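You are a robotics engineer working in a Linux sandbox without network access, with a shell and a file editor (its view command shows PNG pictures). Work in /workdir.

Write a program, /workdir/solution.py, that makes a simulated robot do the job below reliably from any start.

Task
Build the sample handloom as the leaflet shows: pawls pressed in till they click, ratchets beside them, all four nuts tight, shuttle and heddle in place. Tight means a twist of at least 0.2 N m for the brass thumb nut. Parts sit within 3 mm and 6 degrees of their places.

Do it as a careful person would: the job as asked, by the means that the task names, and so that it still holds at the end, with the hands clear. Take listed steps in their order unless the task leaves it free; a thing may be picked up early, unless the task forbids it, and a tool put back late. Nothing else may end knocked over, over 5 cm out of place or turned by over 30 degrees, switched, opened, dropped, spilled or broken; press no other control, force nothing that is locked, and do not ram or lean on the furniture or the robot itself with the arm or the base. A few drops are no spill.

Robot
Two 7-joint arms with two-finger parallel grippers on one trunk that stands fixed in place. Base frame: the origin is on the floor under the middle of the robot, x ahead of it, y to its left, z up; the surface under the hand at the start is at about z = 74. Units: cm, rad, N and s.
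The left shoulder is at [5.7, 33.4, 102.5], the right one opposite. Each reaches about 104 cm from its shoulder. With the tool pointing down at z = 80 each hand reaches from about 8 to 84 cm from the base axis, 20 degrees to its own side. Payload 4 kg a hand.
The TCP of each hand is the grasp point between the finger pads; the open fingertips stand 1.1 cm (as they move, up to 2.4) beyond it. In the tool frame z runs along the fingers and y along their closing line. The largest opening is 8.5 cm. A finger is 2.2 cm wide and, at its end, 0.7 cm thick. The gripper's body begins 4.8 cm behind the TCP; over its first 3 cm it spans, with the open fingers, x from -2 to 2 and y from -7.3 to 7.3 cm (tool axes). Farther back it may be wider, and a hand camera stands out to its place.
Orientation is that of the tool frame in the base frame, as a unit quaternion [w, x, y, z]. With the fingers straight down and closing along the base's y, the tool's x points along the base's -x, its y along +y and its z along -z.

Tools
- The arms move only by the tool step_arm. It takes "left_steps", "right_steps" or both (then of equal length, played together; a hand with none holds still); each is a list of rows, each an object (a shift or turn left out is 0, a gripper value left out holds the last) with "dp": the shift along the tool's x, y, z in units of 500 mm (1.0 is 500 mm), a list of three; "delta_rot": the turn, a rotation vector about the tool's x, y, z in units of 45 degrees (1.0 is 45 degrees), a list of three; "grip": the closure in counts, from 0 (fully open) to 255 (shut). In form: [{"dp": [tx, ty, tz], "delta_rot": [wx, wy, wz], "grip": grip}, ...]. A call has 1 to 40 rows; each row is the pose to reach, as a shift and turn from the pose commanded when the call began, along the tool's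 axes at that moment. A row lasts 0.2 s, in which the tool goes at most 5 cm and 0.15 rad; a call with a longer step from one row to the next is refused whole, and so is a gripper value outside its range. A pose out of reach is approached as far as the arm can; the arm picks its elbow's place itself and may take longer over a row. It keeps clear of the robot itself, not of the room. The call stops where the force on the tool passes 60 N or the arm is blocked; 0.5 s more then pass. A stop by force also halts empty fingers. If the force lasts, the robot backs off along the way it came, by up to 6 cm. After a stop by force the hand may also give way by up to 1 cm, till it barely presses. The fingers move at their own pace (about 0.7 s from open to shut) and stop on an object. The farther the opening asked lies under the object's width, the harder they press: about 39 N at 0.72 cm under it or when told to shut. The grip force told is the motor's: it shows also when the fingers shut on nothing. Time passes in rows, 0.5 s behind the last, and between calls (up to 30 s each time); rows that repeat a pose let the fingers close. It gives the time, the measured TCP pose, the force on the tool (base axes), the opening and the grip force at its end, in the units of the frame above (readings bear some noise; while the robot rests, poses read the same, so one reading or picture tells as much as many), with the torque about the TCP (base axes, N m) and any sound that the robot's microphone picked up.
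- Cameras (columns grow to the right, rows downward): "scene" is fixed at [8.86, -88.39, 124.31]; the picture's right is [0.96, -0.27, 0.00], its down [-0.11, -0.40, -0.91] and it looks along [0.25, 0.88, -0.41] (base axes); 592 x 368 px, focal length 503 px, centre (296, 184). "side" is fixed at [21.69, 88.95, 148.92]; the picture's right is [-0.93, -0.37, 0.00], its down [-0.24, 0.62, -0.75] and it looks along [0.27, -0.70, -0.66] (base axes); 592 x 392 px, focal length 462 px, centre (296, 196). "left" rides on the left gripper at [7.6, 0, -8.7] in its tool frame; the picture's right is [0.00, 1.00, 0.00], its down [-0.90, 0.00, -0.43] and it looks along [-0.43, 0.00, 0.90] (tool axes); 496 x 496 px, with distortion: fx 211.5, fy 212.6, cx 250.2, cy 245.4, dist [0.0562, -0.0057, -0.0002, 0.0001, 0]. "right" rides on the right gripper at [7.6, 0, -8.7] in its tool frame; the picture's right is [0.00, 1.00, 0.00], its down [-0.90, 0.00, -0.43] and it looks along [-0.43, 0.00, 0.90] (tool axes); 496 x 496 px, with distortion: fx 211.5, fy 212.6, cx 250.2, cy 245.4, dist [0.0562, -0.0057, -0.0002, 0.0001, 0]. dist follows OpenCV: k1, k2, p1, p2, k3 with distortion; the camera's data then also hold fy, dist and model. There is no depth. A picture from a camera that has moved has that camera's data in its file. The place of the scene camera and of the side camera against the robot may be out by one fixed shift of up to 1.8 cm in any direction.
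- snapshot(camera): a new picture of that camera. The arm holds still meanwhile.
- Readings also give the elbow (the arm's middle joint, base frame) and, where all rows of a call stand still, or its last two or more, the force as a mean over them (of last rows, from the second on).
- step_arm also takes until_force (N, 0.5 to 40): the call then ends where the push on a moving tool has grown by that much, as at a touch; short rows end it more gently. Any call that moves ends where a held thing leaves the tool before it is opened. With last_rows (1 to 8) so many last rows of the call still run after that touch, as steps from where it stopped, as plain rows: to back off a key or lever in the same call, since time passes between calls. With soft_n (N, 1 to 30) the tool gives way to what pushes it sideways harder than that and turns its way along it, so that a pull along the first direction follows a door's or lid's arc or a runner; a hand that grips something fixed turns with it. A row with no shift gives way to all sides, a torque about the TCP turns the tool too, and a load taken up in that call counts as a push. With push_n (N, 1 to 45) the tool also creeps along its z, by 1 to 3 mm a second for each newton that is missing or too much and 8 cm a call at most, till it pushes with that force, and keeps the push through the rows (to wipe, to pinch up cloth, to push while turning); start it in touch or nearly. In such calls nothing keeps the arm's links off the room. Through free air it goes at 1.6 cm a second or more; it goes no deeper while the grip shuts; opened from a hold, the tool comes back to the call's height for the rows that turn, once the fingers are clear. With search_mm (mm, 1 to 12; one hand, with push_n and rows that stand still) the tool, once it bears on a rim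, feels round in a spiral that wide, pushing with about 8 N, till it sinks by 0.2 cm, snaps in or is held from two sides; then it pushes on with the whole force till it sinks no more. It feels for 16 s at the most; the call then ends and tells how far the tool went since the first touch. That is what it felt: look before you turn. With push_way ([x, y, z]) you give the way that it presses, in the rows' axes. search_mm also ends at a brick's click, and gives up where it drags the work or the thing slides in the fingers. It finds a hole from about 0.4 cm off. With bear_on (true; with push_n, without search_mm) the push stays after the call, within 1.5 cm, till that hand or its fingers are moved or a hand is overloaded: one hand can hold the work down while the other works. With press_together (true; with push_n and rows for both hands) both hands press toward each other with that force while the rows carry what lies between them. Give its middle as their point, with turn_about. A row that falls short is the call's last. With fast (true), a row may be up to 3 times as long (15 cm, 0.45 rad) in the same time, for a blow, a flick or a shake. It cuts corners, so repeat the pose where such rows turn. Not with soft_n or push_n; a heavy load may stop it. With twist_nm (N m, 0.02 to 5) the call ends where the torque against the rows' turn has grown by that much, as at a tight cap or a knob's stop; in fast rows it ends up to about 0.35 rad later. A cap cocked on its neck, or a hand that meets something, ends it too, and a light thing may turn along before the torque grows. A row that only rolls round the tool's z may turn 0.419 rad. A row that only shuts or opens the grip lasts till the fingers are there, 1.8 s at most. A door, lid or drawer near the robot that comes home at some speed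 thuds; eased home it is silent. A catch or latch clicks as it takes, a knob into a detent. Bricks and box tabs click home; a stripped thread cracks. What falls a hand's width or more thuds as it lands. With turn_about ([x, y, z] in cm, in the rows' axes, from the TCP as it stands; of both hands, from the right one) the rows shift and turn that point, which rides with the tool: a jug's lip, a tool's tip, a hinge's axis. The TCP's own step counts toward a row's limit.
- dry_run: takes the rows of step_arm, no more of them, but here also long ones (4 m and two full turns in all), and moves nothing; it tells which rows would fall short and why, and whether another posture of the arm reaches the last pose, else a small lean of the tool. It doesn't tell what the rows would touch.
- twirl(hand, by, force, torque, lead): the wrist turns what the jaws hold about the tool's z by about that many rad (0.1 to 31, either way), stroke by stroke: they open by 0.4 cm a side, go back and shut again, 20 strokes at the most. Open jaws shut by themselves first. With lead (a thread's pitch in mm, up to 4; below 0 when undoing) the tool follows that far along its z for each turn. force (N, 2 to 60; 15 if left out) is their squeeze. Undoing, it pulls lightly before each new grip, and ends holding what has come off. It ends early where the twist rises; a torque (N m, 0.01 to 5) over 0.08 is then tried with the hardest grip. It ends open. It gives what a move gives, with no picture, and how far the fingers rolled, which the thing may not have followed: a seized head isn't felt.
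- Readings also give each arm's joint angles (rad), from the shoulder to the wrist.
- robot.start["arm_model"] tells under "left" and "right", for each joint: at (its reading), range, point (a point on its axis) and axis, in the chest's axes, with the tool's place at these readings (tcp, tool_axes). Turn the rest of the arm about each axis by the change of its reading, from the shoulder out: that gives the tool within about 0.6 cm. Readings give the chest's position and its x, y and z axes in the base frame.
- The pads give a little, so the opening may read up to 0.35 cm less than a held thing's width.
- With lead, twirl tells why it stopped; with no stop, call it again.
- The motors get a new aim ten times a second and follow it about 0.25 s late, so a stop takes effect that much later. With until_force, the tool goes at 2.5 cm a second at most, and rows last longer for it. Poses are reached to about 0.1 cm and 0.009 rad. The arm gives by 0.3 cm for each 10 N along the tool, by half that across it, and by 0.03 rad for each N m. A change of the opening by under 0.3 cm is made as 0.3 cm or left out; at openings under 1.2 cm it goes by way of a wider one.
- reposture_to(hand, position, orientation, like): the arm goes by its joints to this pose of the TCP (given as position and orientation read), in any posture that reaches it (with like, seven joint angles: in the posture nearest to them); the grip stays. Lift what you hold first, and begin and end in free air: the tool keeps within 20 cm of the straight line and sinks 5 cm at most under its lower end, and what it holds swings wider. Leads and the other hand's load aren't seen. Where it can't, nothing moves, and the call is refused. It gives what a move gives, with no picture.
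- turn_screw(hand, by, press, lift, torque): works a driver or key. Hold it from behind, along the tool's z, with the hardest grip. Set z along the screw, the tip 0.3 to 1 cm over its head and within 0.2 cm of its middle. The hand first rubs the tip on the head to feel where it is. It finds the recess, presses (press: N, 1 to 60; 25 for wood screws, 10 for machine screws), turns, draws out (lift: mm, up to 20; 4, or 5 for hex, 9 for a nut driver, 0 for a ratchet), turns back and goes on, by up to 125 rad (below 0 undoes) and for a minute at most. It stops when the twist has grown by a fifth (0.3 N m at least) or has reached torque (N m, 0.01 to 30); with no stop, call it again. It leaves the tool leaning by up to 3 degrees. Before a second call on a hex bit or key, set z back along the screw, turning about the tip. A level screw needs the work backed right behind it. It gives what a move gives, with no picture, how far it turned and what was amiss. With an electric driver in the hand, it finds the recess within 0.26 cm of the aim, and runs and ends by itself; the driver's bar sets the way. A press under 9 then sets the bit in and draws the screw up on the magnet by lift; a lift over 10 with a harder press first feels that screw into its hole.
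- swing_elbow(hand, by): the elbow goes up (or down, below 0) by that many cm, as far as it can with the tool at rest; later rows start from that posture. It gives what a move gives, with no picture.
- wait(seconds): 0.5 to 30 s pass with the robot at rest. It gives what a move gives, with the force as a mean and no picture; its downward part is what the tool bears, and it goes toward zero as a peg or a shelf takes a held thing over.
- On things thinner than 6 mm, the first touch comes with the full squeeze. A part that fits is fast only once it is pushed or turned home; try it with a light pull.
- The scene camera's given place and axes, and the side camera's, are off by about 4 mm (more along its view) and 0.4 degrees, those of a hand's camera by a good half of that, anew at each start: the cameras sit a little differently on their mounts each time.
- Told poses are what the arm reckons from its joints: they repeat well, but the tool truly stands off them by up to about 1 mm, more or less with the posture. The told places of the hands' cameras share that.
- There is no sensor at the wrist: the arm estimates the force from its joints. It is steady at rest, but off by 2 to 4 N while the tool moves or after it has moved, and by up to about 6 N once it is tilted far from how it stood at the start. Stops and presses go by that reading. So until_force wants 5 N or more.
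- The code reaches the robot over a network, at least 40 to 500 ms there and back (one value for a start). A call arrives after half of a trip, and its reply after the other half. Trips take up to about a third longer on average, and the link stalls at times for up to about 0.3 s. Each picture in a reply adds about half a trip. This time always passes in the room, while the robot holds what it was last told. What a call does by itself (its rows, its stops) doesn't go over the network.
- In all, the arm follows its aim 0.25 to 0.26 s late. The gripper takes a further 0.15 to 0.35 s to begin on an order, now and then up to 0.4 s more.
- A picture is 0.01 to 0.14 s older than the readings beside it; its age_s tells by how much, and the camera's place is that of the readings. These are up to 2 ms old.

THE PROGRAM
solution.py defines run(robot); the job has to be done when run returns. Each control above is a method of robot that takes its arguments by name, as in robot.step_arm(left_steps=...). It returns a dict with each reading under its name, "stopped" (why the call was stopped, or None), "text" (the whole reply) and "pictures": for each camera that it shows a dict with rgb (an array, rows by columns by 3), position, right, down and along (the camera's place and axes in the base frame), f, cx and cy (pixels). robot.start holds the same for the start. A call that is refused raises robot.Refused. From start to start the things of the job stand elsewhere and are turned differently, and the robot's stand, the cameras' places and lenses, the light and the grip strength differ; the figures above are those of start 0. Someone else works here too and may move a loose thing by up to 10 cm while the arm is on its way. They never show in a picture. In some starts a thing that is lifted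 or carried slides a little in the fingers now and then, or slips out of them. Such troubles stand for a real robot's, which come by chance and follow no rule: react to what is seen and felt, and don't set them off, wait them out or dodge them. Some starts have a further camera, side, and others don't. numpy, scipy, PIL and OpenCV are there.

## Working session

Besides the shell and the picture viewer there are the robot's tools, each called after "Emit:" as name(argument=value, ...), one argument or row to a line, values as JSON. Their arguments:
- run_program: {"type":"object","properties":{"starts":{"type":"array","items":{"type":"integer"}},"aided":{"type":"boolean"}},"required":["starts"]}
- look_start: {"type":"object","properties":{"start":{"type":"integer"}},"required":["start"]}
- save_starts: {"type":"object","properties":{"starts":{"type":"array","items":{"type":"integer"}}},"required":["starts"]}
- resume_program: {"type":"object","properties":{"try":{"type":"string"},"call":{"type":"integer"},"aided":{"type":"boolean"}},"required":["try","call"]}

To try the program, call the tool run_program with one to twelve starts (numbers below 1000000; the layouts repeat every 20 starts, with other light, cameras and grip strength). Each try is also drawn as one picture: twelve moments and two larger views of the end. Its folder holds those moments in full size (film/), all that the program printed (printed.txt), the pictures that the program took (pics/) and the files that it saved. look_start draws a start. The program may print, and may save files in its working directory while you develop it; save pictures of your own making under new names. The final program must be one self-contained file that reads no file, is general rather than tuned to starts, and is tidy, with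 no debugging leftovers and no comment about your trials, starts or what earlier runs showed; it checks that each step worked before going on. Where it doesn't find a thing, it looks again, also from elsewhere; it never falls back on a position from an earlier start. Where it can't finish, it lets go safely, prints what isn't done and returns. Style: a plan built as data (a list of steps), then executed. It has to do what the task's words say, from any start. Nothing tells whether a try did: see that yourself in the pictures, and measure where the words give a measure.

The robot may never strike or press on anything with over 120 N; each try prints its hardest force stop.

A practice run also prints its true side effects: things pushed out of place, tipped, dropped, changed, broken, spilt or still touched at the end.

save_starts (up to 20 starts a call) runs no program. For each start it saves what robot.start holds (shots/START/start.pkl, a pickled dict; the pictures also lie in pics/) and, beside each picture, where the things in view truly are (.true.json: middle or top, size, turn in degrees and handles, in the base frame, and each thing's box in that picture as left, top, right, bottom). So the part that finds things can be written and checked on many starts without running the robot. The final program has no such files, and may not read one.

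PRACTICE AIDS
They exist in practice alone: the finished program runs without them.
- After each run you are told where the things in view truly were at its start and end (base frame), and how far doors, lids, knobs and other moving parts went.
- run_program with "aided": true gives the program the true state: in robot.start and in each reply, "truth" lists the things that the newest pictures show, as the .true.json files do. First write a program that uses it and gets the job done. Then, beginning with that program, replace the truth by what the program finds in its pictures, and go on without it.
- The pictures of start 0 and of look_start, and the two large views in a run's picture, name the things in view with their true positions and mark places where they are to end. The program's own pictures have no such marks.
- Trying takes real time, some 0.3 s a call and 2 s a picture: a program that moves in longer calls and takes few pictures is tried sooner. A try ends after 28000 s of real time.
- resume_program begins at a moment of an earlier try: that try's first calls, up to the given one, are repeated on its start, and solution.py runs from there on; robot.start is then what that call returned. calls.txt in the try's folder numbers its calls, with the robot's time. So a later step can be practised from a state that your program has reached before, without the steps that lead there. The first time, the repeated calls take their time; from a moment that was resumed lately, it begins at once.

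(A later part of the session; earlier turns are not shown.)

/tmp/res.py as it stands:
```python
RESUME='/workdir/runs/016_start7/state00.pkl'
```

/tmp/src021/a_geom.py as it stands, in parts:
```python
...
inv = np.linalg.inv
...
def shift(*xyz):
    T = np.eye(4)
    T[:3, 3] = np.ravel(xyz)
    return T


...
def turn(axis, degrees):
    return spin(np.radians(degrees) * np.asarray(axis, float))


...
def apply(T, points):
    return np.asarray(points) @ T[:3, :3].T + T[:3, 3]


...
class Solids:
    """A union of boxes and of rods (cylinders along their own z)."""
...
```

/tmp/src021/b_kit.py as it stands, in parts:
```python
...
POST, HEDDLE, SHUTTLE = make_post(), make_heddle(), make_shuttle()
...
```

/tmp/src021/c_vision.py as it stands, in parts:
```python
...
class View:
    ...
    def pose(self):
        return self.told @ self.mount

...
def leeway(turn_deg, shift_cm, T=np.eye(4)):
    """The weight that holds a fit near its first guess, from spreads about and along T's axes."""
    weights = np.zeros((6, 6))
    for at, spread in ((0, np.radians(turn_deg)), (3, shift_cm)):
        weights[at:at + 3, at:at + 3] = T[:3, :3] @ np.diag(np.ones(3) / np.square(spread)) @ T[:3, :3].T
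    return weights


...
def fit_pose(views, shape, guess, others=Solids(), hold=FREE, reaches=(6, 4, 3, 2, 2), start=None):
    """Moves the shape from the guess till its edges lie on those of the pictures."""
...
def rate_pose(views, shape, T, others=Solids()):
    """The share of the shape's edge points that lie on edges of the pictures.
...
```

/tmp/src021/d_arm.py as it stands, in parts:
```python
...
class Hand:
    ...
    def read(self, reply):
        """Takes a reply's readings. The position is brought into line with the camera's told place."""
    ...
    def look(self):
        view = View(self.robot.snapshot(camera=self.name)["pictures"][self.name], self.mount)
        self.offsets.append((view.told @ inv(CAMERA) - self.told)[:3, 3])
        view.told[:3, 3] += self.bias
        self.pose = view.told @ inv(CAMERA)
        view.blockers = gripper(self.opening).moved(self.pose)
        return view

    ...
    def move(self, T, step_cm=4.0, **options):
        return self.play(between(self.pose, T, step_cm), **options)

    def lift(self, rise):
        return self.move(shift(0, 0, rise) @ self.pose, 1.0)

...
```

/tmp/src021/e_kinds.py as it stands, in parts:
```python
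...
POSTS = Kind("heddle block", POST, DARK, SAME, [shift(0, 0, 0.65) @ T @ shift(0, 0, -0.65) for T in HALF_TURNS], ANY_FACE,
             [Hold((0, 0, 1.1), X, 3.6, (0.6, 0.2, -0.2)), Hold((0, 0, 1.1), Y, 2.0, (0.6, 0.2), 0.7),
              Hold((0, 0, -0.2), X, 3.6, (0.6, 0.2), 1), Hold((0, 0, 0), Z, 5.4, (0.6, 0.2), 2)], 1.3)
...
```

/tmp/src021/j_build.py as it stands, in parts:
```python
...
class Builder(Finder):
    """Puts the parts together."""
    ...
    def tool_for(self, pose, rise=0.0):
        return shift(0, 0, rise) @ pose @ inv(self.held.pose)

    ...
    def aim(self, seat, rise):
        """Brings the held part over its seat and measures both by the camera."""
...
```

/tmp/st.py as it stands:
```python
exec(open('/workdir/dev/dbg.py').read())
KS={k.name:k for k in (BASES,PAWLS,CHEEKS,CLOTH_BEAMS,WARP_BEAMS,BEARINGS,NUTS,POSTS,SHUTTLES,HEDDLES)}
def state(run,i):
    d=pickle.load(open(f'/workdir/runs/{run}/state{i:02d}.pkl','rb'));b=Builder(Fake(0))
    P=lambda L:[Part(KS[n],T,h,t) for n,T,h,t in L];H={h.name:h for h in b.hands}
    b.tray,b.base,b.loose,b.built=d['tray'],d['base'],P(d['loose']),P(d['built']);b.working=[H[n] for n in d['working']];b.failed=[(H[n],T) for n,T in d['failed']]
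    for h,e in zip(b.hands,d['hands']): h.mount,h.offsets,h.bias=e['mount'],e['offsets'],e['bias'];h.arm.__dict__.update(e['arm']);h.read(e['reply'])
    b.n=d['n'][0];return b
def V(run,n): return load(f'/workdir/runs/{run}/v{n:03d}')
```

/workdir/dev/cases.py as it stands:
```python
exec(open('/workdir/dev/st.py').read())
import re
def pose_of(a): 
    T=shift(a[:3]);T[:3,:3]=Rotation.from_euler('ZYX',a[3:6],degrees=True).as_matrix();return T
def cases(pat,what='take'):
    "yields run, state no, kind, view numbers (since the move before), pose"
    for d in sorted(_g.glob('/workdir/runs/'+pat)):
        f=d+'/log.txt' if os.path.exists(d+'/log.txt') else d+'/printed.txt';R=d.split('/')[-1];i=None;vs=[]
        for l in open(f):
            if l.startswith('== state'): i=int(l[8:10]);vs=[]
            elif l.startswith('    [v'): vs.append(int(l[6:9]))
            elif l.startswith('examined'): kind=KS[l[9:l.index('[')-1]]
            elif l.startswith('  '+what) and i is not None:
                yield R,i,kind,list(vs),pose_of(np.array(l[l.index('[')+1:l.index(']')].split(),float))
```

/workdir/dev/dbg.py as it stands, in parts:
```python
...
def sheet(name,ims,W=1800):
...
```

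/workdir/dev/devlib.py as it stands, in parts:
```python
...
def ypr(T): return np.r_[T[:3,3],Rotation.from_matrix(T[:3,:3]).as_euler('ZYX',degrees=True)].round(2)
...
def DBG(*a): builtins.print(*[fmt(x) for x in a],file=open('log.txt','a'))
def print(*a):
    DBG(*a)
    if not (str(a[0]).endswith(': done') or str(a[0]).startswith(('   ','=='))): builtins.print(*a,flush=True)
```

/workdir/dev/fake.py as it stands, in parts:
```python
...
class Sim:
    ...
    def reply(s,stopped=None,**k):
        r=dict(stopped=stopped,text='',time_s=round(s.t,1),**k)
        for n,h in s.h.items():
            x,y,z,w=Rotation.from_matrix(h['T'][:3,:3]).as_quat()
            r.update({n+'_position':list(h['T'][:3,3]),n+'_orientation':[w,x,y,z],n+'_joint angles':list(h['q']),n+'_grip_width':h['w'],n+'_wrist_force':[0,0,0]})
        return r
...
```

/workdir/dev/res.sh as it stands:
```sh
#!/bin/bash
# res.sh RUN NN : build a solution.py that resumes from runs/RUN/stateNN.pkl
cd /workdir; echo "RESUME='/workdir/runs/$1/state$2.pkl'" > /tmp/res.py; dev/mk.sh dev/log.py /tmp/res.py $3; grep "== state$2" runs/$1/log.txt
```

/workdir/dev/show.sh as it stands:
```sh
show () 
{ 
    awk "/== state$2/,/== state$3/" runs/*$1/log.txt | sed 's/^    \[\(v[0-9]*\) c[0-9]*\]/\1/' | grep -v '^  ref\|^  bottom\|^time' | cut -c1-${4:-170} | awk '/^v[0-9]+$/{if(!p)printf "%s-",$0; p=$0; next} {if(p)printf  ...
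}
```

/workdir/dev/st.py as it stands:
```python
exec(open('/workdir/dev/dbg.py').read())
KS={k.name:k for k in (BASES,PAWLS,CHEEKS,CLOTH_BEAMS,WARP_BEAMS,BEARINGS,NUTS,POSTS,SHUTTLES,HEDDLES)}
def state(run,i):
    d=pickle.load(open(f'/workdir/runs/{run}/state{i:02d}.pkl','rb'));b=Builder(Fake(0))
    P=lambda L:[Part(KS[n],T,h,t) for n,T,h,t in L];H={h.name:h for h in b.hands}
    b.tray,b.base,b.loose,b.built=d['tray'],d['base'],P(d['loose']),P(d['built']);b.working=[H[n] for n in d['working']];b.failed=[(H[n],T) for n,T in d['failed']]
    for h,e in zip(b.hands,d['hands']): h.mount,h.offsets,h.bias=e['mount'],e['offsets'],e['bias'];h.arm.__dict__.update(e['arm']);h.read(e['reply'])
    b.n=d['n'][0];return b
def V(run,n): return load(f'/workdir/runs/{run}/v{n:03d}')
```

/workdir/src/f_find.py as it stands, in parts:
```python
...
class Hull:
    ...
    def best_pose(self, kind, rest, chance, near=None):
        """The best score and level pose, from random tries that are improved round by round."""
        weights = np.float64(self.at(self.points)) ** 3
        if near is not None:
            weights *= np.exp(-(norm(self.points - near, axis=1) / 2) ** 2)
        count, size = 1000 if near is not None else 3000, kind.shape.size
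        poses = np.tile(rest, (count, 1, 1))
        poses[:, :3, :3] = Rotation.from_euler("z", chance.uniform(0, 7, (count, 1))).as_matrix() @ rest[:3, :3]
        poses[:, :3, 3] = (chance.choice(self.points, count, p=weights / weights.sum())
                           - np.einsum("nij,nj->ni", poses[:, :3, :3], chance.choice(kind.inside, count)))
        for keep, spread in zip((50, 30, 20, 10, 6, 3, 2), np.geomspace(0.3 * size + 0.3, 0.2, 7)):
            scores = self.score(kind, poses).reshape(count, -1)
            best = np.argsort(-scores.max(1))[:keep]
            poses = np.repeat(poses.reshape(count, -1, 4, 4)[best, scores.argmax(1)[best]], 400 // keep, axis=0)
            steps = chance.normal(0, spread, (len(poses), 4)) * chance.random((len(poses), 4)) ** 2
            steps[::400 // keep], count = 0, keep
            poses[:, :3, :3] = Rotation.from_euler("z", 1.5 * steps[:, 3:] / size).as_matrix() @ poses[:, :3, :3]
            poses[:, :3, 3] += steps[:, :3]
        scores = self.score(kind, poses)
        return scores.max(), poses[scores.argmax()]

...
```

View /workdir/v/a.png

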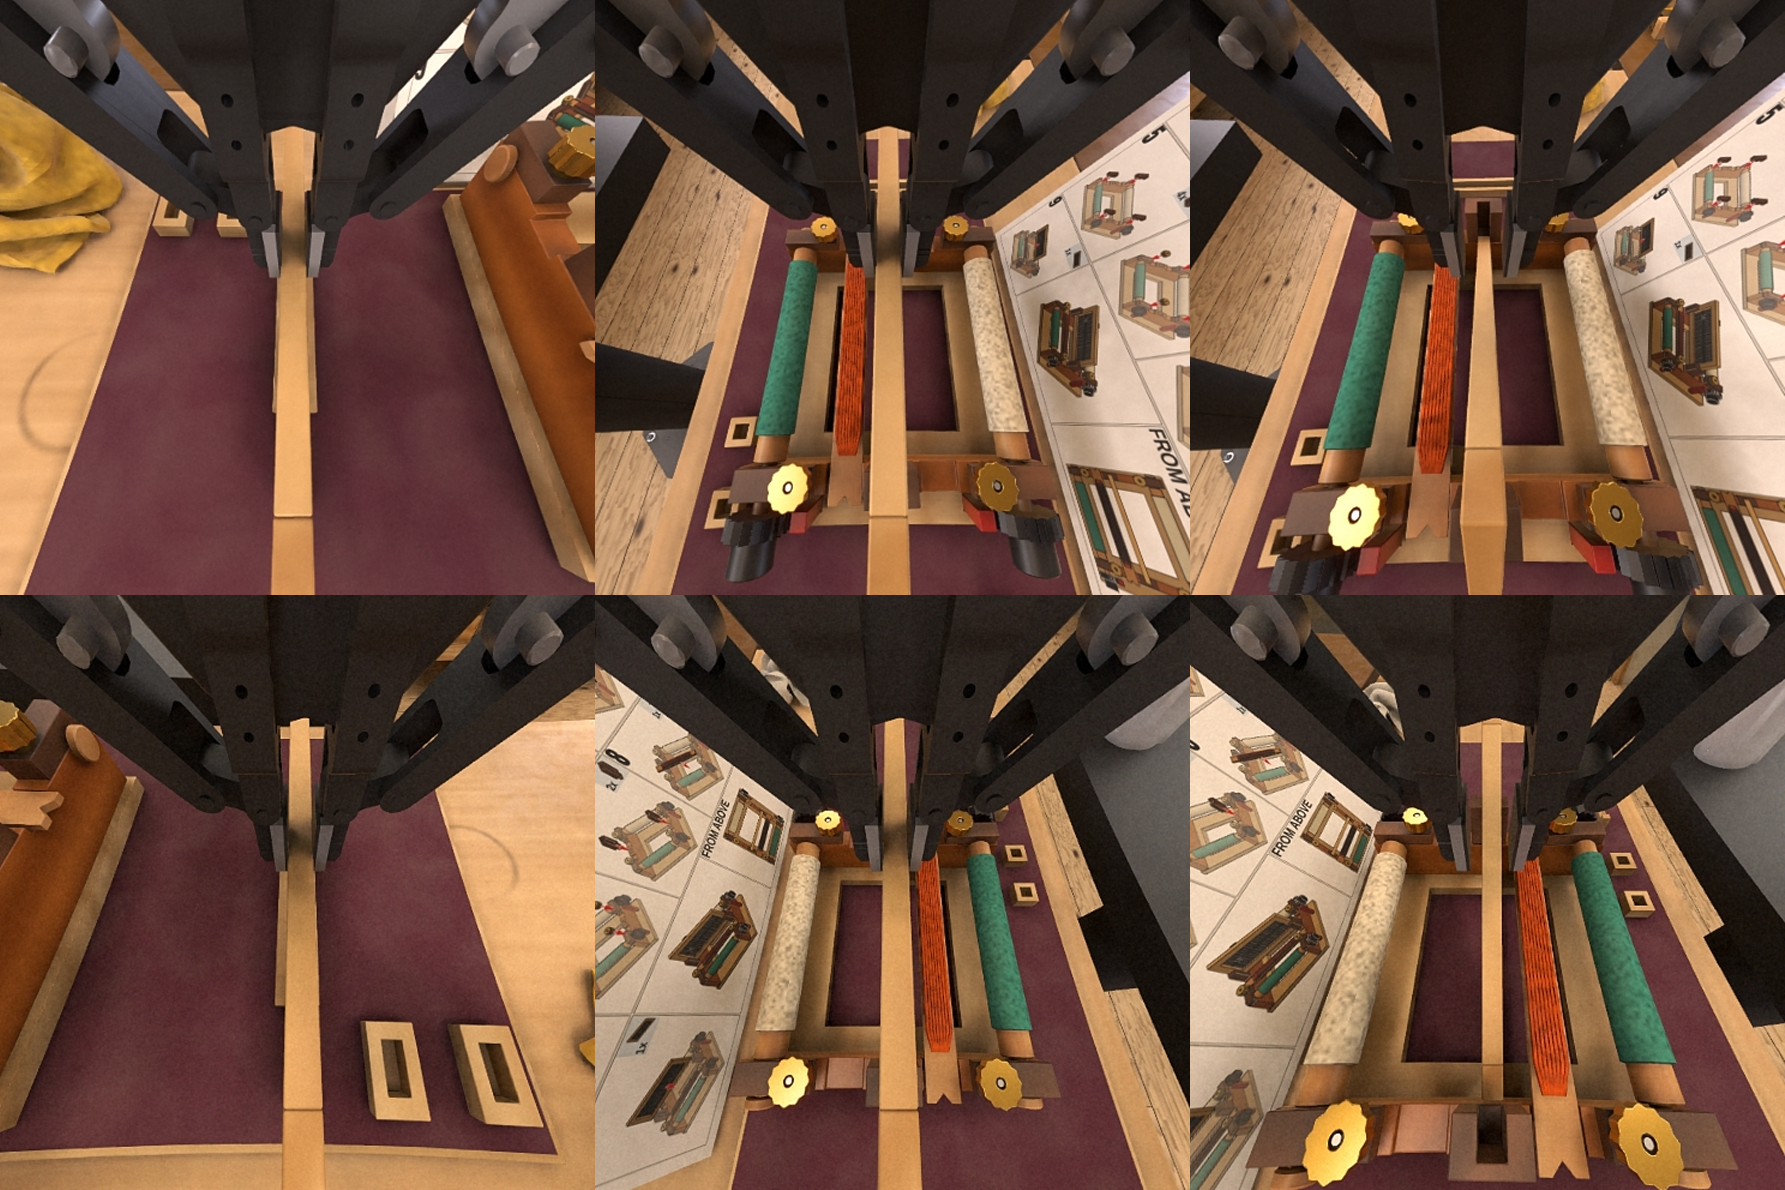

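```bash
cd /workdir && cat > /tmp/a.py <<'E'
exec(open('/workdir/dev/cases.py').read())
for R,ns in (('021_start68',(209,210)),('021_start73',(184,185)),('021_start64',(184,185)),('021_start67',(170,171)),('021_start69',(172,)),('021_start72',(185,)),('021_start75',(197,))):
    for n in ns:
        v=V(R,n)
        B=v.d['base'];H=v.d['held'] and ypr(inv(B)@v.d['tool']@v.d['held'][1])
        print(R,n,'held in base',H)
        tb=[t for t in v.d['truth'] if t['name']=='loom base' or 'base' in t['name']]
        for t in v.d['truth'] or []:
            if 'heddle' in t['name'] or 'base' in t['name'] or 'cheek' in t['name'] or 'side' in t['name']: print('   ',t['name'],apply(inv(B),t['centre']).round(2),t['yaw'],t['tilt'])
print(v.d['truth'][0]); print({t['name'] for t in v.d['truth']})
E
python3 /tmp/a.py
```

```text
021_start68 209 held in base [-0.13 -0.04 15.19  0.02  0.23 -0.15]
    loom cheek [-0.05 11.59  2.5 ] -91.0 0
    heddle block [-0.05 11.59  6.5 ] 89.0 0
    loom cheek [ -0.12 -11.41   2.5 ] 89.0 0
    heddle block [ -0.12 -11.41   6.5 ] -89.0 0
    rigid heddle [-0.13 -0.01 15.3 ] 89.0 0
021_start68 210 held in base None
    loom cheek [ 0.   11.55  2.5 ] -91.0 0
    heddle block [ 0.   11.55  6.5 ] 89.0 0
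    loom cheek [ -0.21 -11.45   2.5 ] 89.0 0
    heddle block [ -0.1  -11.75   6.7 ] -91.0 7
    rigid heddle [-0.13 -1.85  8.1 ] 89.0 30
021_start73 184 held in base [   0.05    0.07   15.16 -179.58    0.13    0.03]
    loom cheek [-0.13 11.3   2.5 ] -90.0 0
    heddle block [ -0.16 -11.7    6.5 ] -91.0 0
    loom cheek [ -0.16 -11.7    2.5 ] -90.0 0
    heddle block [-0.13 11.3   6.5 ] 90.0 0
    rigid heddle [-0.1 -0.2 15.2] 90.0 1
021_start73 185 held in base None
    loom cheek [-0.09 11.31  2.5 ] -90.0 0
    heddle block [ -0.2  -11.89   6.6 ] -90.0 6
    loom cheek [ -0.2  -11.69   2.5 ] -90.0 0
    heddle block [-0.09 11.31  6.5 ] 90.0 0
    rigid heddle [-0.19 -2.39  8.2 ] 90.0 30
021_start64 184 held in base [   0.04    0.05   15.05 -179.94    0.13   -0.19]
    loom cheek [-0.03 11.4   2.5 ] -90.0 0
    heddle block [-0.03 11.4   6.5 ] 90.0 0
    loom cheek [ -0.06 -11.6    2.5 ] -90.0 0
    heddle block [ -0.06 -11.7    6.5 ] -90.0 0
    rigid heddle [ 0.01  0.   15.1 ] -90.0 0
021_start64 185 held in base None
    loom cheek [-0.02 11.34  2.5 ] -90.0 0
    heddle block [-0.02 11.34  6.5 ] 90.0 0
    loom cheek [ -0.04 -11.66   2.5 ] -90.0 0
    heddle block [ -0.04 -11.76   6.5 ] -90.0 0
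    rigid heddle [-0.08 -0.06 10.2 ] -90.0 0
021_start67 170 held in base [ 0.   -0.06 15.16 -0.07  0.1  -0.16]
    loom cheek [-0.14 11.64  2.5 ] -91.0 0
    heddle block [-0.04 11.64  6.5 ] 89.0 0
    loom cheek [ -0.22 -11.37   2.5 ] -91.0 0
    heddle block [ -0.22 -11.37   6.5 ] -91.0 0
    rigid heddle [-0.18 -0.07 15.2 ] 88.0 0
021_start67 171 held in base None
    loom cheek [-0.14 11.61  2.5 ] -91.0 0
    heddle block [-0.03 11.51  6.5 ] 89.0 0
    loom cheek [ -0.24 -11.4    2.5 ] -91.0 0
    heddle block [ -0.23 -11.5    6.5 ] -92.0 0
    rigid heddle [-0.08  0.01 10.2 ] 88.0 0
021_start69 172 held in base [-0.04 -0.03 15.05 -0.02  0.06 -0.28]
    loom cheek [-0.11 11.66  2.5 ] -90.0 0
    heddle block [-0.01 11.66  6.5 ] 90.0 0
    loom cheek [  0.01 -11.44   2.5 ] -90.0 0
    heddle block [  0.01 -11.44   6.5 ] -90.0 0
    rigid heddle [-0.15  0.06 15.2 ] -90.0 0
021_start72 185 held in base [ 0.02 -0.04 15.04 -0.15 -0.14 -0.06]
    loom cheek [-0.25 11.66  2.5 ] -89.0 0
    heddle block [-0.26 11.56  6.5 ] 91.0 0
    loom cheek [ -0.22 -11.44   2.5 ] -89.0 0
    heddle block [ -0.22 -11.44   6.5 ] -89.0 0
    rigid heddle [-0.19  0.16 15.1 ] -90.0 0
021_start75 197 held in base [ 0.02  0.03 15.08 -0.26 -0.01 -0.25]
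    loom cheek [ 0.07 11.46  2.5 ] -89.0 0
    heddle block [  0.08 -11.44   6.5 ] -90.0 0
    loom cheek [  0.18 -11.54   2.5 ] -90.0 0
    heddle block [ 0.17 11.46  6.5 ] 90.0 0
    rigid heddle [ 0.03  0.06 15.2 ] -90.0 1
{'name': 'loom cheek', 'centre': [61.2, 26.3, 78.9], 'size': [2.0, 24.4, 5.0], 'yaw': -89.0, 'tilt': 0, 'foot_top_z': [76.4, 81.4]}
{'loom cheek', 'orange stick shuttle', 'brass thumb nut', 'bearing block', 'cloth beam', 'ratchet pawl', 'rigid heddle', 'heddle block', 'warp beam'}
```

```bash
cd /workdir && cat dev/mk.sh dev/final.sh; cat > /tmp/e1.py <<'E'
def put_in(self, step, seat):
    hand,kind,held=self.hand,step.kind,self.held
    def swing(view):
        T=hand.pose@held.pose;pivot=hand.pose@shift(0,0,1.7)
        A=np.arange(-8,8.1,0.2)
        F=[rate_pose([view],held.trace,pivot@turn(Y,a)@inv(pivot)@T) for a in A]
        s=np.array([f.support for f in F]);i=s.argmax()
        return A[i],s[i],s[40],F[i].pose
    def tr():
        return [(t['name'][:6],apply(inv(self.base),t['centre']).round(2),t['yaw'],t['tilt']) for t in _G['truth'] or [] if 'heddle' in t['name']]
    for dx,dy in ((0,0),(0.15,0),(-0.15,0),(0,0.2),(0,-0.2),(0,0),(0.25,0),(-0.25,0),(0,0.35),(0,-0.35),(0,0),(0.1,0),(-0.1,0),(0,0)):
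        self.aim(seat,kind.entry+1.5)
        goal=self.base@shift(dx,dy,0)@seat
        hand.move(self.tool_for(goal,kind.entry+0.6),1.5)
        hand.move(self.tool_for(goal,kind.entry+0.4))
        m0=np.array(hand.reply[hand.name+'_moment']);f0=hand.force;p0=ypr(inv(self.base)@hand.pose@held.pose)
        hand.move(self.tool_for(goal,kind.entry-0.6),0.15,until_force=6)
        m1=np.array(hand.reply[hand.name+'_moment']);f1=hand.force
        a,s,s0,P=swing(hand.look())
        DBG('PROBE',dx,dy,p0,ypr(inv(self.base)@hand.pose@held.pose),'dM',m1-m0,'dF',f1-f0,'swing',a,s,s0,tr())
        hand.lift(2.1)
        a,s,s0,P=swing(hand.look())
        DBG('  after',a,s,s0,tr())
        held.pose=inv(hand.pose)@P
    raise SystemExit
Builder.put_in=put_in
E
dev/res.sh 021_start73 17 /tmp/e1.py
```

```text
#!/bin/bash
# mk.sh experiment.py : library + dev helpers + experiment -> solution.py
cd /workdir; cat src/[a-y]_*.py dev/devlib.py "$@" > solution.py; python3 -m py_compile solution.py
#!/bin/bash
cd /workdir; cat src/[a-y]_*.py | grep -v '#dbg$' > solution.py; python3 -m py_compile solution.py
== state17 at call 634
```

Emit:
resume_program(
  try="021_start73",
  call=634,
  aided=true,
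)

```text
start 73: the program ran to its end; ended at 1847 s after 137 calls; force stops 0; side effects: heddle reed is still touched; picture: runs/022_start73/film.png
truly, at the start (base frame, cm): loom cheek middle [49.5, 25.0, 77.3], turned -90.0 degrees; heddle block middle [32.9, 44.2, 77.5], turned -42.0 degrees; loom cheek middle [49.5, 30.2, 77.3], turned -90.0 degrees; heddle block middle [67.5, 48.2, 76.7], turned -55.0 degrees; warp beam middle [46.2, -13.9, 77.2], turned -90.0 degrees; cloth beam middle [46.2, -21.6, 77.2], turned -90.0 degrees; bearing block middle [39.1, 41.7, 75.5], turned 116.0 degrees; bearing block middle [40.0, 48.5, 75.5], turned -93.0 degrees; bearing block middle [51.0, 40.3, 75.5], turned 132.0 degrees; bearing block middle [30.8, 33.4, 75.5], turned -141.0 degrees; rigid heddle middle [49.5, 35.5, 79.2], turned 0.0 degrees; orange stick shuttle middle [49.5, -28.5, 76.2], turned 0.0 degrees; ratchet pawl middle [32.5, 0.5, 78.0], turned -90.0 degrees; ratchet pawl middle [32.5, -5.5, 78.0], turned -90.0 degrees; brass thumb nut middle [35.6, -39.5, 74.9], turned -10.0 degrees; brass thumb nut middle [47.1, -39.9, 74.8], turned -93.0 degrees
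truly, at the end (base frame, cm): loom cheek middle [49.6, 18.9, 78.9], turned -90.0 degrees; heddle block middle [49.5, -4.2, 82.9], turned -90.0 degrees; loom cheek middle [49.5, -4.1, 78.9], turned -90.0 degrees; heddle block middle [49.6, 18.9, 82.9], turned 90.0 degrees; warp beam middle [59.5, 5.8, 81.1], turned 180.0 degrees; cloth beam middle [39.6, 5.7, 81.1], turned 180.0 degrees; bearing block middle [58.4, -4.2, 82.1], turned -89.0 degrees; bearing block middle [58.5, 18.9, 82.1], turned -90.0 degrees; bearing block middle [40.7, 18.9, 82.1], turned 91.0 degrees; bearing block middle [40.5, -4.2, 82.1], turned 91.0 degrees; rigid heddle middle [49.5, 7.3, 91.5], turned 90.0 degrees; orange stick shuttle middle [45.7, 7.5, 81.1], turned 90.0 degrees; ratchet pawl middle [42.4, -6.7, 78.3], turned -90.0 degrees; ratchet pawl middle [56.5, -6.8, 78.3], turned -90.0 degrees; brass thumb nut middle [42.2, -4.1, 83.6], turned -5.0 degrees; brass thumb nut middle [56.7, 18.8, 83.6], turned -121.0 degrees
```

```bash
cd /workdir; grep -v '^    \[v' runs/022_start73/log.txt | grep 'PROBE\|after\|!c' | sed 's/np.float64//g' | cut -c1-330
```

```text
PROBE 0 0 [-0.07 -0.03 13.98 -179.92 -0.32 0.53] [0.06 0.01 13.6 179.65 0.31 -0.05] dM [-0.06 -0.14 -0.01] dF [-1.8 0.4 -0.2] swing 0.00 0.71 0.71 [('heddle', array([ -0.28, -11.7 ,   6.5 ]), -91.0, 0), ('heddle', array([-0.14, 11.3 ,  6.5 ]), 90.0, 0), ('rigid ', array([-0.06, -0.3 , 13.6 ]), 90.0, 0)]
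  after 0.00 0.68 0.68 [('heddle', array([ -0.28, -11.7 ,   6.5 ]), -91.0, 0), ('heddle', array([-0.14, 11.3 ,  6.5 ]), 90.0, 0), ('rigid ', array([-0.06, -0.3 , 15.8 ]), 90.0, 0)]
PROBE 0.15 0 [0.19 -0.02 14.14 -179.83 0.32 0.05] [0.2 0.03 13.6 -179.84 0.24 -0.06] dM [0.03 0.07 0.13] dF [0.5 -0.4 2.3] swing -1.80 0.68 0.68 [('heddle', array([ -0.19, -11.78,   6.5 ]), -91.0, 0), ('heddle', array([-0.1 , 11.32,  6.5 ]), 90.0, 0), ('rigid ', array([ 0.11, -0.28, 13.6 ]), 90.0, 0)]
  after 0.20 0.68 0.68 [('heddle', array([ -0.19, -11.78,   6.5 ]), -91.0, 0), ('heddle', array([-0.1 , 11.32,  6.5 ]), 90.0, 0), ('rigid ', array([ 0.01, -0.28, 15.8 ]), 90.0, 0)]
PROBE -0.15 0 [-0.2 -0.04 13.91 -179.86 -0.32 0.01] [-0.07 -0.03 13.04 179.66 0.48 0.18] dM [-0.31 -0.17 -0.1] dF [0.4 1.7 -0.4] swing -2.00 0.68 0.68 [('heddle', array([ -0.18, -11.8 ,   6.5 ]), -90.0, 0), ('heddle', array([-0.07, 11.3 ,  6.5 ]), 90.0, 0), ('rigid ', array([-0.27, -0.3 , 13.  ]), 90.0, 1)]
  after -2.00 0.68 0.67 [('heddle', array([ -0.18, -11.8 ,   6.5 ]), -90.0, 0), ('heddle', array([-0.07, 11.3 ,  6.5 ]), 90.0, 0), ('rigid ', array([-0.17, -0.3 , 15.2 ]), 90.0, 1)]
PROBE 0 0.20 [0.08 0.16 13.93 179.63 0.4 -0.02] [-0.01 0.21 13.13 179.96 -0.07 -0.68] dM [0.15 -0.33 -0.15] dF [-0.4 -0.2 1.3] swing 1.80 0.69 0.67 [('heddle', array([ -0.2 , -11.72,   6.5 ]), -90.0, 0), ('heddle', array([-0.08, 11.28,  6.5 ]), 90.0, 0), ('rigid ', array([-0.19,  0.08, 13.1 ]), 90.0, 2)]
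  after -0.20 0.70 0.69 [('heddle', array([ -0.2 , -11.72,   6.5 ]), -90.0, 0), ('heddle', array([-0.08, 11.28,  6.5 ]), 90.0, 0), ('rigid ', array([-0.19,  0.08, 15.1 ]), 90.0, 2)]
PROBE 0 -0.20 [0.06 -0.24 14.1 179.66 -0.17 0.1] [0 -0.2 12.99 -179.9 -0.2 0.01] dM [0.04 0.16 0.01] dF [0.9 -0.2 -0.1] swing 0.00 0.68 0.68 [('heddle', array([ -0.18, -11.69,   6.5 ]), -90.0, 0), ('heddle', array([-0.08, 11.31,  6.5 ]), 90.0, 1), ('rigid ', array([-0.18, -0.29, 13.  ]), 90.0, 2)]
  after 0.00 0.68 0.68 [('heddle', array([ -0.18, -11.69,   6.5 ]), -90.0, 0), ('heddle', array([-0.08, 11.31,  6.5 ]), 90.0, 0), ('rigid ', array([-0.18, -0.29, 15.  ]), 90.0, 2)]
PROBE 0 0 [0.05 -0.07 13.96 179.62 0.08 0.35] [-0.02 0.07 13.03 -179.83 -0.16 -0.34] dM [-0.01 -0.27 -0.04] dF [-0.9 0.6 0.5] swing 0.00 0.69 0.69 [('heddle', array([ -0.19, -11.76,   6.5 ]), -90.0, 0), ('heddle', array([-0.17, 11.34,  6.6 ]), 90.0, 3), ('rigid ', array([-0.18, -0.06, 13.  ]), 90.0, 2)]
  after 0.20 0.69 0.69 [('heddle', array([ -0.19, -11.76,   6.5 ]), -90.0, 0), ('heddle', array([-0.07, 11.24,  6.5 ]), 90.0, 0), ('rigid ', array([-0.18, -0.16, 15.1 ]), 90.0, 2)]
PROBE 0.25 0 [0.17 -0.09 14 179.99 0 -0.1] [0.29 0.05 13.6 179.83 0.05 0.3] dM [0.15 -0.06 0.12] dF [0.2 -0.6 0] swing 0.80 0.74 0.65 [('heddle', array([ -0.24, -11.8 ,   6.5 ]), -90.0, 0), ('heddle', array([-0.13, 11.3 ,  6.5 ]), 90.0, 0), ('rigid ', array([ 0.17, -0.2 , 13.6 ]), 90.0, 0)]
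  after 0.80 0.72 0.64 [('heddle', array([ -0.24, -11.8 ,   6.5 ]), -90.0, 0), ('heddle', array([-0.13, 11.3 ,  6.5 ]), 90.0, 0), ('rigid ', array([ 0.07, -0.3 , 15.7 ]), 90.0, 0)]
PROBE -0.25 0 [-0.24 -0.04 13.96 179.96 -0.24 0.16] [-0.26 0.01 13.59 179.97 0.15 -0.4] dM [0.32 0.11 -0.05] dF [-0.6 0 0.3] swing 0.20 0.68 0.67 [('heddle', array([ -0.21, -11.78,   6.5 ]), -90.0, 0), ('heddle', array([-0.1 , 11.32,  6.5 ]), 90.0, 0), ('rigid ', array([-0.4 , -0.28, 13.6 ]), 90.0, 0)]
  after 0.00 0.69 0.69 [('heddle', array([ -0.21, -11.78,   6.5 ]), -90.0, 0), ('heddle', array([-0.1 , 11.32,  6.5 ]), 90.0, 0), ('rigid ', array([-0.4 , -0.18, 15.7 ]), 90.0, 0)]
PROBE 0 0.35 [-0.01 0.34 14 -179.55 0.33 -0.08] [0 0.33 13.37 -179.97 0.22 -0.6] dM [-0.14 -0.13 0.08] dF [0.8 0.3 -0.3] swing 1.20 0.59 0.51 [('heddle', array([ -0.2 , -11.79,   6.5 ]), -90.0, 0), ('heddle', array([-0.09, 11.31,  6.5 ]), 90.0, 0), ('rigid ', array([-0.2 ,  0.11, 13.4 ]), 90.0, 2)]
  after -0.80 0.60 0.52 [('heddle', array([ -0.2 , -11.69,   6.5 ]), -90.0, 0), ('heddle', array([-0.09, 11.31,  6.5 ]), 90.0, 0), ('rigid ', array([-0.2 ,  0.21, 15.6 ]), 90.0, 2)]
PROBE 0 -0.35 [-0.05 -0.35 14.11 179.97 -0.08 -0.18] [0.01 -0.36 13.16 -179.92 0.25 -0.26] dM [0.42 0.12 0.05] dF [-0.2 -1.7 4.3] swing 2.60 0.63 0.62 [('heddle', array([ -0.18, -11.79,   6.5 ]), -90.0, 1), ('heddle', array([-0.07, 11.31,  6.5 ]), 90.0, 1), ('rigid ', array([-0.17, -0.49, 13.2 ]), 90.0, 2)]
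  after 2.60 0.63 0.62 [('heddle', array([ -0.18, -11.69,   6.5 ]), -90.0, 0), ('heddle', array([-0.07, 11.31,  6.5 ]), 90.0, 0), ('rigid ', array([-0.17, -0.49, 15.1 ]), 90.0, 2)]
PROBE 0 0 [0.13 -0.07 13.99 179.97 0.08 0.3] [-0.04 0 13.26 -179.98 -0.02 -0.7] dM [0.19 0.06 -0.13] dF [0.7 -1.3 -0.7] swing -0.80 0.63 0.55 [('heddle', array([ -0.18, -11.69,   6.5 ]), -90.0, 0), ('heddle', array([-0.07, 11.31,  6.5 ]), 90.0, 0), ('rigid ', array([-0.17, -0.19, 13.3 ]), 90.0, 2)]
  after -1.00 0.62 0.54 [('heddle', array([ -0.18, -11.69,   6.5 ]), -90.0, 0), ('heddle', array([-0.07, 11.31,  6.5 ]), 90.0, 0), ('rigid ', array([-0.17, -0.19, 15.4 ]), 90.0, 2)]
PROBE 0.10 0 [0.09 0.03 14.06 179.58 -0.32 0.25] [0.12 0.01 12.98 -179.93 0.12 -0.07] dM [0.15 -0.17 -0.08] dF [-0.5 -1 0] swing 0.00 0.65 0.65 [('heddle', array([ -0.1, -11.7,   6.5]), -90.0, 1), ('heddle', array([-0.09, 11.3 ,  6.5 ]), 90.0, 1), ('rigid ', array([-0.09, -0.1 , 13.  ]), 90.0, 2)]
  after 0.00 0.65 0.65 [('heddle', array([ -0.1, -11.7,   6.5]), -90.0, 0), ('heddle', array([-0.09, 11.3 ,  6.5 ]), 90.0, 0), ('rigid ', array([-0.09, -0.1 , 15.1 ]), 90.0, 2)]
PROBE -0.10 0 [-0.16 -0.02 14.03 -179.85 0.16 0.25] [-0.15 0 13.1 179.61 -0.28 -0.54] dM [0.46 0.05 -0.11] dF [0.2 -1.1 1.3] swing 2.20 0.70 0.68 [('heddle', array([ -0.3, -11.7,   6.6]), -90.0, 3), ('heddle', array([-0.1, 11.3,  6.5]), 90.0, 0), ('rigid ', array([-0.3, -0.1, 13.1]), 90.0, 3)]
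  after 2.20 0.69 0.67 [('heddle', array([ -0.2, -11.7,   6.5]), -90.0, 0), ('heddle', array([-0.1, 11.3,  6.5]), 90.0, 0), ('rigid ', array([-0.3, -0.1, 15.1]), 90.0, 2)]
PROBE 0 0 [-0.01 0.01 14.02 -179.86 0.24 -0.09] [0.03 -0.03 12.96 179.59 -0.18 0.11] dM [-0.18 0.1 0.18] dF [1.8 1.2 -0.6] swing -0.20 0.68 0.68 [('heddle', array([ -0.17, -11.81,   6.5 ]), -90.0, 0), ('heddle', array([-0.06, 11.29,  6.5 ]), 90.0, 0), ('rigid ', array([-0.07, -0.31, 13.  ]), 90.0, 1)]
  after 0.00 0.69 0.69 [('heddle', array([ -0.17, -11.81,   6.5 ]), -90.0, 0), ('heddle', array([-0.06, 11.29,  6.5 ]), 90.0, 0), ('rigid ', array([-0.17, -0.31, 15.1 ]), 90.0, 1)]
```

```bash
cd /workdir && source dev/show.sh; show 021_start78 15 16 200 | grep -v '^  base\|^v[0-9-]*   base' | head -70; python3 dev/hist.py 021_start78 'heddle block'
```

```text
== state15 at call 567
v161-v162 examined heddle block [79.4 34.96 74.85 -121.96 0 -90] 0.80 2
move right heddle block left False 20.76 [79.87 34.67 76.9 -31.96 -15 180] [41.17 16.56 77.84 -91.65 -15 180] (0 0 1.10) 5.00
v163-v163   take left [79.4 34.97 74.86 -122 0 -90] by [0 -0.01 -0.01 0 0.04 0] 0.77 0.72 110
  held 3.60 [-0.02 0.06 -0.12 -0.16 -0.01 -0.11] [-0.3 -0.2 0.2]
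v164-v164     !c585 step_arm time_s: 1816.2 | heard: thud | stopped in row 16 (left hand): the held thing left the tool; the commanded pose is now the measured one
right heddle block: a heddle block slipped out of the left hand
v165-v168 found heddle block [51.71 18.13 75.69 14.36 0 90] 0.79
v169-v171   base [59.18 -2.69 76.4 0.62] by [-0.04 0 0.12] 0.63 3232
v172-v173 examined heddle block [51.72 17.99 75.55 14.52 -0.01 90] 0.72 2
move right heddle block right False 16.77 [51.99 16.93 77.67 104.52 0 179.99] [40.9 16.05 77.92 74.82 0 -180] (0 0 1.10) 5.00
v174-v174   take right [51.72 18 75.54 14.53 -0.01 90] by [0.01 -0.01 -0.01 0 0.02 0] 0.70 0.65 83
  held 3.60 [0.09 0 0.05 0.15 -0.27 -0.2] [2 0.4 0.5]
v175-v176   in hand ([0 0 0] 0.70) 50
  lowered [-0.02 0.05 -0.24] [-0.1 0.6 3.2]
v177-v178 examined heddle block [41.15 17.37 75.65 -14.52 0 90] 0.72 2
move right heddle block right True 8.64 [40.43 14.58 77.43 75.48 -45 180] [59.33 -15.97 85.68 -89.38 45 -180] (0 0 1.10) 5.00
v179-v179   take right [41.14 17.38 75.66 -14.63 0 90] by [-0.01 0.01 -0.01 0 -0.1 0] 0.73 0.76 73
  held 3.60 [0.01 -0.03 -0.04 -0.06 -0.35 -0.02] [-0.2 0.2 -0.5]
v180-v181   in hand ([0 0 0] 0.76) 46
v182-v182   in hand ([0 0 0] 0.76) 46
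  lowered [-0.09 0.07 1.05] [-2.6 0.1 -1.5]
  pushed [-0.05 0.1 0.45]
v183-v183   base [59.34 -2.7 76.4 0.71] by [0.01 0.01 0.03] 0.57 1120
v184-v184   base [59.24 -2.64 76.4 0.85] by [-0.09 0.06 0.14] 0.63 1209
  confirm [1.01 -0.33 0.55] [-0.03 0.05 0.02] 0.73 170
right heddle block: done
== state16 at call 649
021_start78
  v165 s15 heddle block [51.9 18.2 75.8] -174.0 90 from (array([69.5, 31. , 77.7]), 0, 'v155')
  v177 s15 heddle block [41.4 17.5 75.8] -173.0 90 from (array([51.9, 18.2, 75.8]), 90, 'v174')
```

```bash
cd /workdir && source dev/show.sh; show 021_start61 00 99 200 | head -70; grep -h "slipped" runs/0{19,20,21}_*/log.txt | sort | uniq -c
```

```text
== state00 at call 55
v026-v027 examined pawl [27.8 -9.39 77.94 1.22 -3.29 0.65] 0.87 2
move back pawl left True 0.14 [27.69 -9.41 79.88 -88.74 0.65 -176.71] [51.6 -16.82 80.25 -90.28 0 -180] (0 0 0.40) 2.60
v028-v028   take left [27.67 -9.38 77.93 -89.4 0.9 0.7] by [-0.01 -0.14 0 -0.67 0.22 -2.58] 0.81 0.66 41
  held 1.20 [-0.03 -0.03 0.01 0.44 -0.14 -0.13] [0 -0.6 -0.4]
v029-v030   base [44.63 -2.61 76.4 0.03] by [0.02 0.03 0.31] 0.78 347
v031-v031   base [44.63 -2.65 76.4 0.1] by [0 -0.04 0.07] 0.74 211
  lowered [0.01 0 0.79] [-0.1 -0.3 1.6]
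  pushed [0.01 -0.01 0.8]
  searched [-0.08 0.17 -0.03] he left tool went since the first touch: [-0.13, 0.16, -0.81] | stopped in row 3 (left hand): it sank and bears again, or is held from two sides; the commanded pose is no
v032-v032   base [44.61 -2.62 76.4 0.08] by [-0.02 0.03 -0.02] 0.77 230
v033-v033   base [44.63 -2.65 76.4 0.02] by [0.02 -0.03 -0.06] 0.78 255
  confirm [0.79 0.59 -0.29] [-0 -0.02 -0.09] 0.81 116
v034-v034   base [44.61 -2.63 76.4 0.04] by [-0.02 0.02 0.02] 0.77 389
  pressed 35 False
v035-v035   base [44.6 -2.62 76.4 0.04] by [-0.01 0.01 0] 0.76 387
  pressed 45 False
back pawl: the back pawl has not gone home
v036-v038   base [44.65 -2.63 76.4 -0.28] by [0.05 -0.01 -0.32] 0.82 1689
v039-v039   base [44.66 -2.61 76.4 -0.26] by [0.01 0.02 0.02] 0.79 327
    !c122 step_arm time_s: 209.3 | heard: snap
  pressed 35 True
back pawl: done
== state01 at call 124
v040-v041 examined pawl [27.53 -15.37 77.96 -93.25 0.36 -1.41] 0.83 2
move front pawl right True 0.52 [27.58 -15.38 79.91 86.75 -0.36 -178.59] [37.53 -16.73 80.25 89.74 0 -180] (0 0 0.40) 2.60
v042-v042   take right [27.55 -15.38 77.95 87.51 -0.46 1.47] by [-0.01 -0.02 -0.01 0.76 -0.08 0.06] 0.81 0.83 40
  held 1.20 [0.02 0.05 0 0.02 0.33 -0.16] [0.3 -0.4 -2]
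v043-v044   base [44.69 -2.67 76.4 -0.31] by [0.03 -0.06 -0.05] 0.81 366
v045-v045   base [44.67 -2.68 76.4 -0.21] by [-0.02 -0.01 0.1] 0.78 255
  lowered [0.03 0.09 -0.07] [0.3 -1.6 0.3]
    !c147 step_arm time_s: 240.3 | heard: snap
front pawl: done
== state02 at call 149
v046-v047 examined cheek [43.96 16.24 77.25 -178.59 -0.01 0] 0.85 2
move left cheek right True 0.15 [43.96 16.24 79.79 -178.59 -0.01 180] [44.71 8.82 81.43 179.79 0 -180] (0 0 1.50) 3.40
v048-v048   take right [43.96 16.22 77.26 -178.53 -0.01 0] by [0 0.03 0.01 0.06 0 0] 0.83 0.82 228
  held 2.00 [-0.01 -0.01 0.09 -0.37 -0.35 0.12] [-0.5 -1 -1.4]
v049-v050   in hand ([0 0 0] 0.89) 150
  base [44.55 -2.64 76.4 -0.33] by [-0.11 0.04 -0.12] 0.83 298
  lowered [0.08 0 7.56] [-0.3 -1.2 -3.8]
  pushed [0.06 0 6.54]
  searched [0.38 -0.39 -0.06] he right tool went since the first touch: [0.38, -0.42, -0.04] | stopped in row 3 (right hand): it sank and bears again, or is held from two sides; the commanded pose is 
v051-v051   base [44.68 -3.05 76.4 -0.9] by [0.12 -0.41 -0.57] 0.68 246
v052-v052   base [44.69 -3.02 76.4 -1.16] by [0.01 0.03 -0.26] 0.80 240
  confirm [-0.16 0.01 0.46] [0 0.01 0] 0.82 499
left cheek: done
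== state03 at call 176
v053-v054 examined cheek [44.65 20.23 77.25 179.7 -0.03 -0.02] 0.86 2
move right cheek right True 1.89 [44.65 19.92 79.76 179.7 -0.03 169.98] [44.46 -14.52 81.43 178.84 0 180] (0 0 1.50) 3.40
v055-v055   take right [44.65 20.22 77.25 179.71 -0.03 -0.02] by [0 0 0 0 0 0] 0.85 0.82 298
  held 2.00 [-0.08 0.04 -0.08 0.17 0.1 0.04] [0.4 -1.9 -0.5]
v056-v056     !c190 step_arm time_s: 326.6 | heard: thud | stopped in row 5 (right hand): the held thing left the tool; the commanded pose is now the measured one
right cheek: a cheek slipped out of the right hand
v057-v090 right cheek: a cheek is not to be found
v091-v093   base [44.74 -2.98 76.4 -1.14] by [0.04 0.04 0.02] 0.77 1943
v094-v127 right cheek: a cheek is not to be found
v128-v130   base [44.72 -2.96 76.4 -1.11] by [-0.01 0.01 0.03] 0.78 1939
v131-v164 right cheek: a cheek is not to be found
Stopped: the right cheek could not be put in. Not done: right cheek, warp beam, cloth beam, back left bearing block, front left bearing block, back right bearing block, front right bearing block, back
      2 back left bearing block: a bearing block slipped out of the left hand
      1 back left nut: a thumb nut slipped out of the left hand
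      2 back left nut: a thumb nut slipped out of the right hand
      1 back pawl: a pawl slipped out of the left hand
      1 front left bearing block: a bearing block slipped out of the left hand
      3 front left nut: a thumb nut slipped out of the right hand
      1 front pawl: a pawl slipped out of the left hand
      1 heddle: a heddle slipped out of the left hand
      1 right cheek: a cheek slipped out of the right hand
      1 right heddle block: a heddle block slipped out of the left hand
```

```bash
cd /workdir && cat > /tmp/a.py <<'E'
exec(open('/workdir/dev/cases.py').read())
R='021_start78';ims=[]
b=state(R,16)
for ns,p in (((161,162),[79.4,34.96,74.85,-121.96,0,-90]),((172,173),[51.72,17.99,75.55,14.52,0,90]),((177,178),[41.15,17.37,75.65,-14.52,0,90]),((183,184),None)):
    vs=[V(R,n) for n in ns];T=pose_of(p) if p else b.base@b.built[-1].pose
    for v in vs: ims.append(raw(v,4,T[:3,3],55))
    for F in POSTS.flips:
        f=fit_pose(vs,POST,T@F,Solids(),leeway(10,1),(6,4,3,2));print(ns,ypr(f.pose),round(f.support,2),f.count)
sheet('a',ims)
E
python3 /tmp/a.py
```

```text
(161, 162) [  79.39   34.96   74.86 -121.82   -0.21  -89.79] 0.8 276
(161, 162) [79.39 34.97 74.88 58.31  0.36 89.6 ] 0.8 205
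(161, 162) [  80.48   34.29   74.88 -121.48   -0.47   90.15] 0.63 198
(161, 162) [ 80.49  34.29  74.86  58.55   0.33 -90.27] 0.59 274
(172, 173) [51.74 17.98 75.52 14.26 -0.87 88.07] 0.74 219
(172, 173) [  51.72   17.98   75.53 -166.08   -0.07  -87.73] 0.71 272
(172, 173) [ 52.02  16.69  75.65  13.67   0.53 -96.52] 0.53 261
(172, 173) [  52.06   16.73   75.57 -165.71    0.8    93.24] 0.61 204
(177, 178) [ 41.15  17.37  75.66 -14.48  -0.01  90.58] 0.72 197
(177, 178) [ 41.15  17.38  75.63 165.46  -0.22 -91.  ] 0.7 273
(177, 178) [ 40.81  16.18  75.63 -14.31   1.11 -87.4 ] 0.5 266
(177, 178) [ 40.82  16.13  75.65 165.35  -0.14  89.24] 0.54 213
(183, 184) [  59.41  -14.08   82.81 -177.5     0.27   -1.18] 0.67 194
(183, 184) [ 59.41 -14.09  82.81   2.58  -0.15   1.4 ] 0.63 274
(183, 184) [  59.41  -14.12   84.1  -177.77    0.29  178.73] 0.52 275
(183, 184) [  59.41  -14.13   84.11    2.46   -0.37 -178.91] 0.57 205
```

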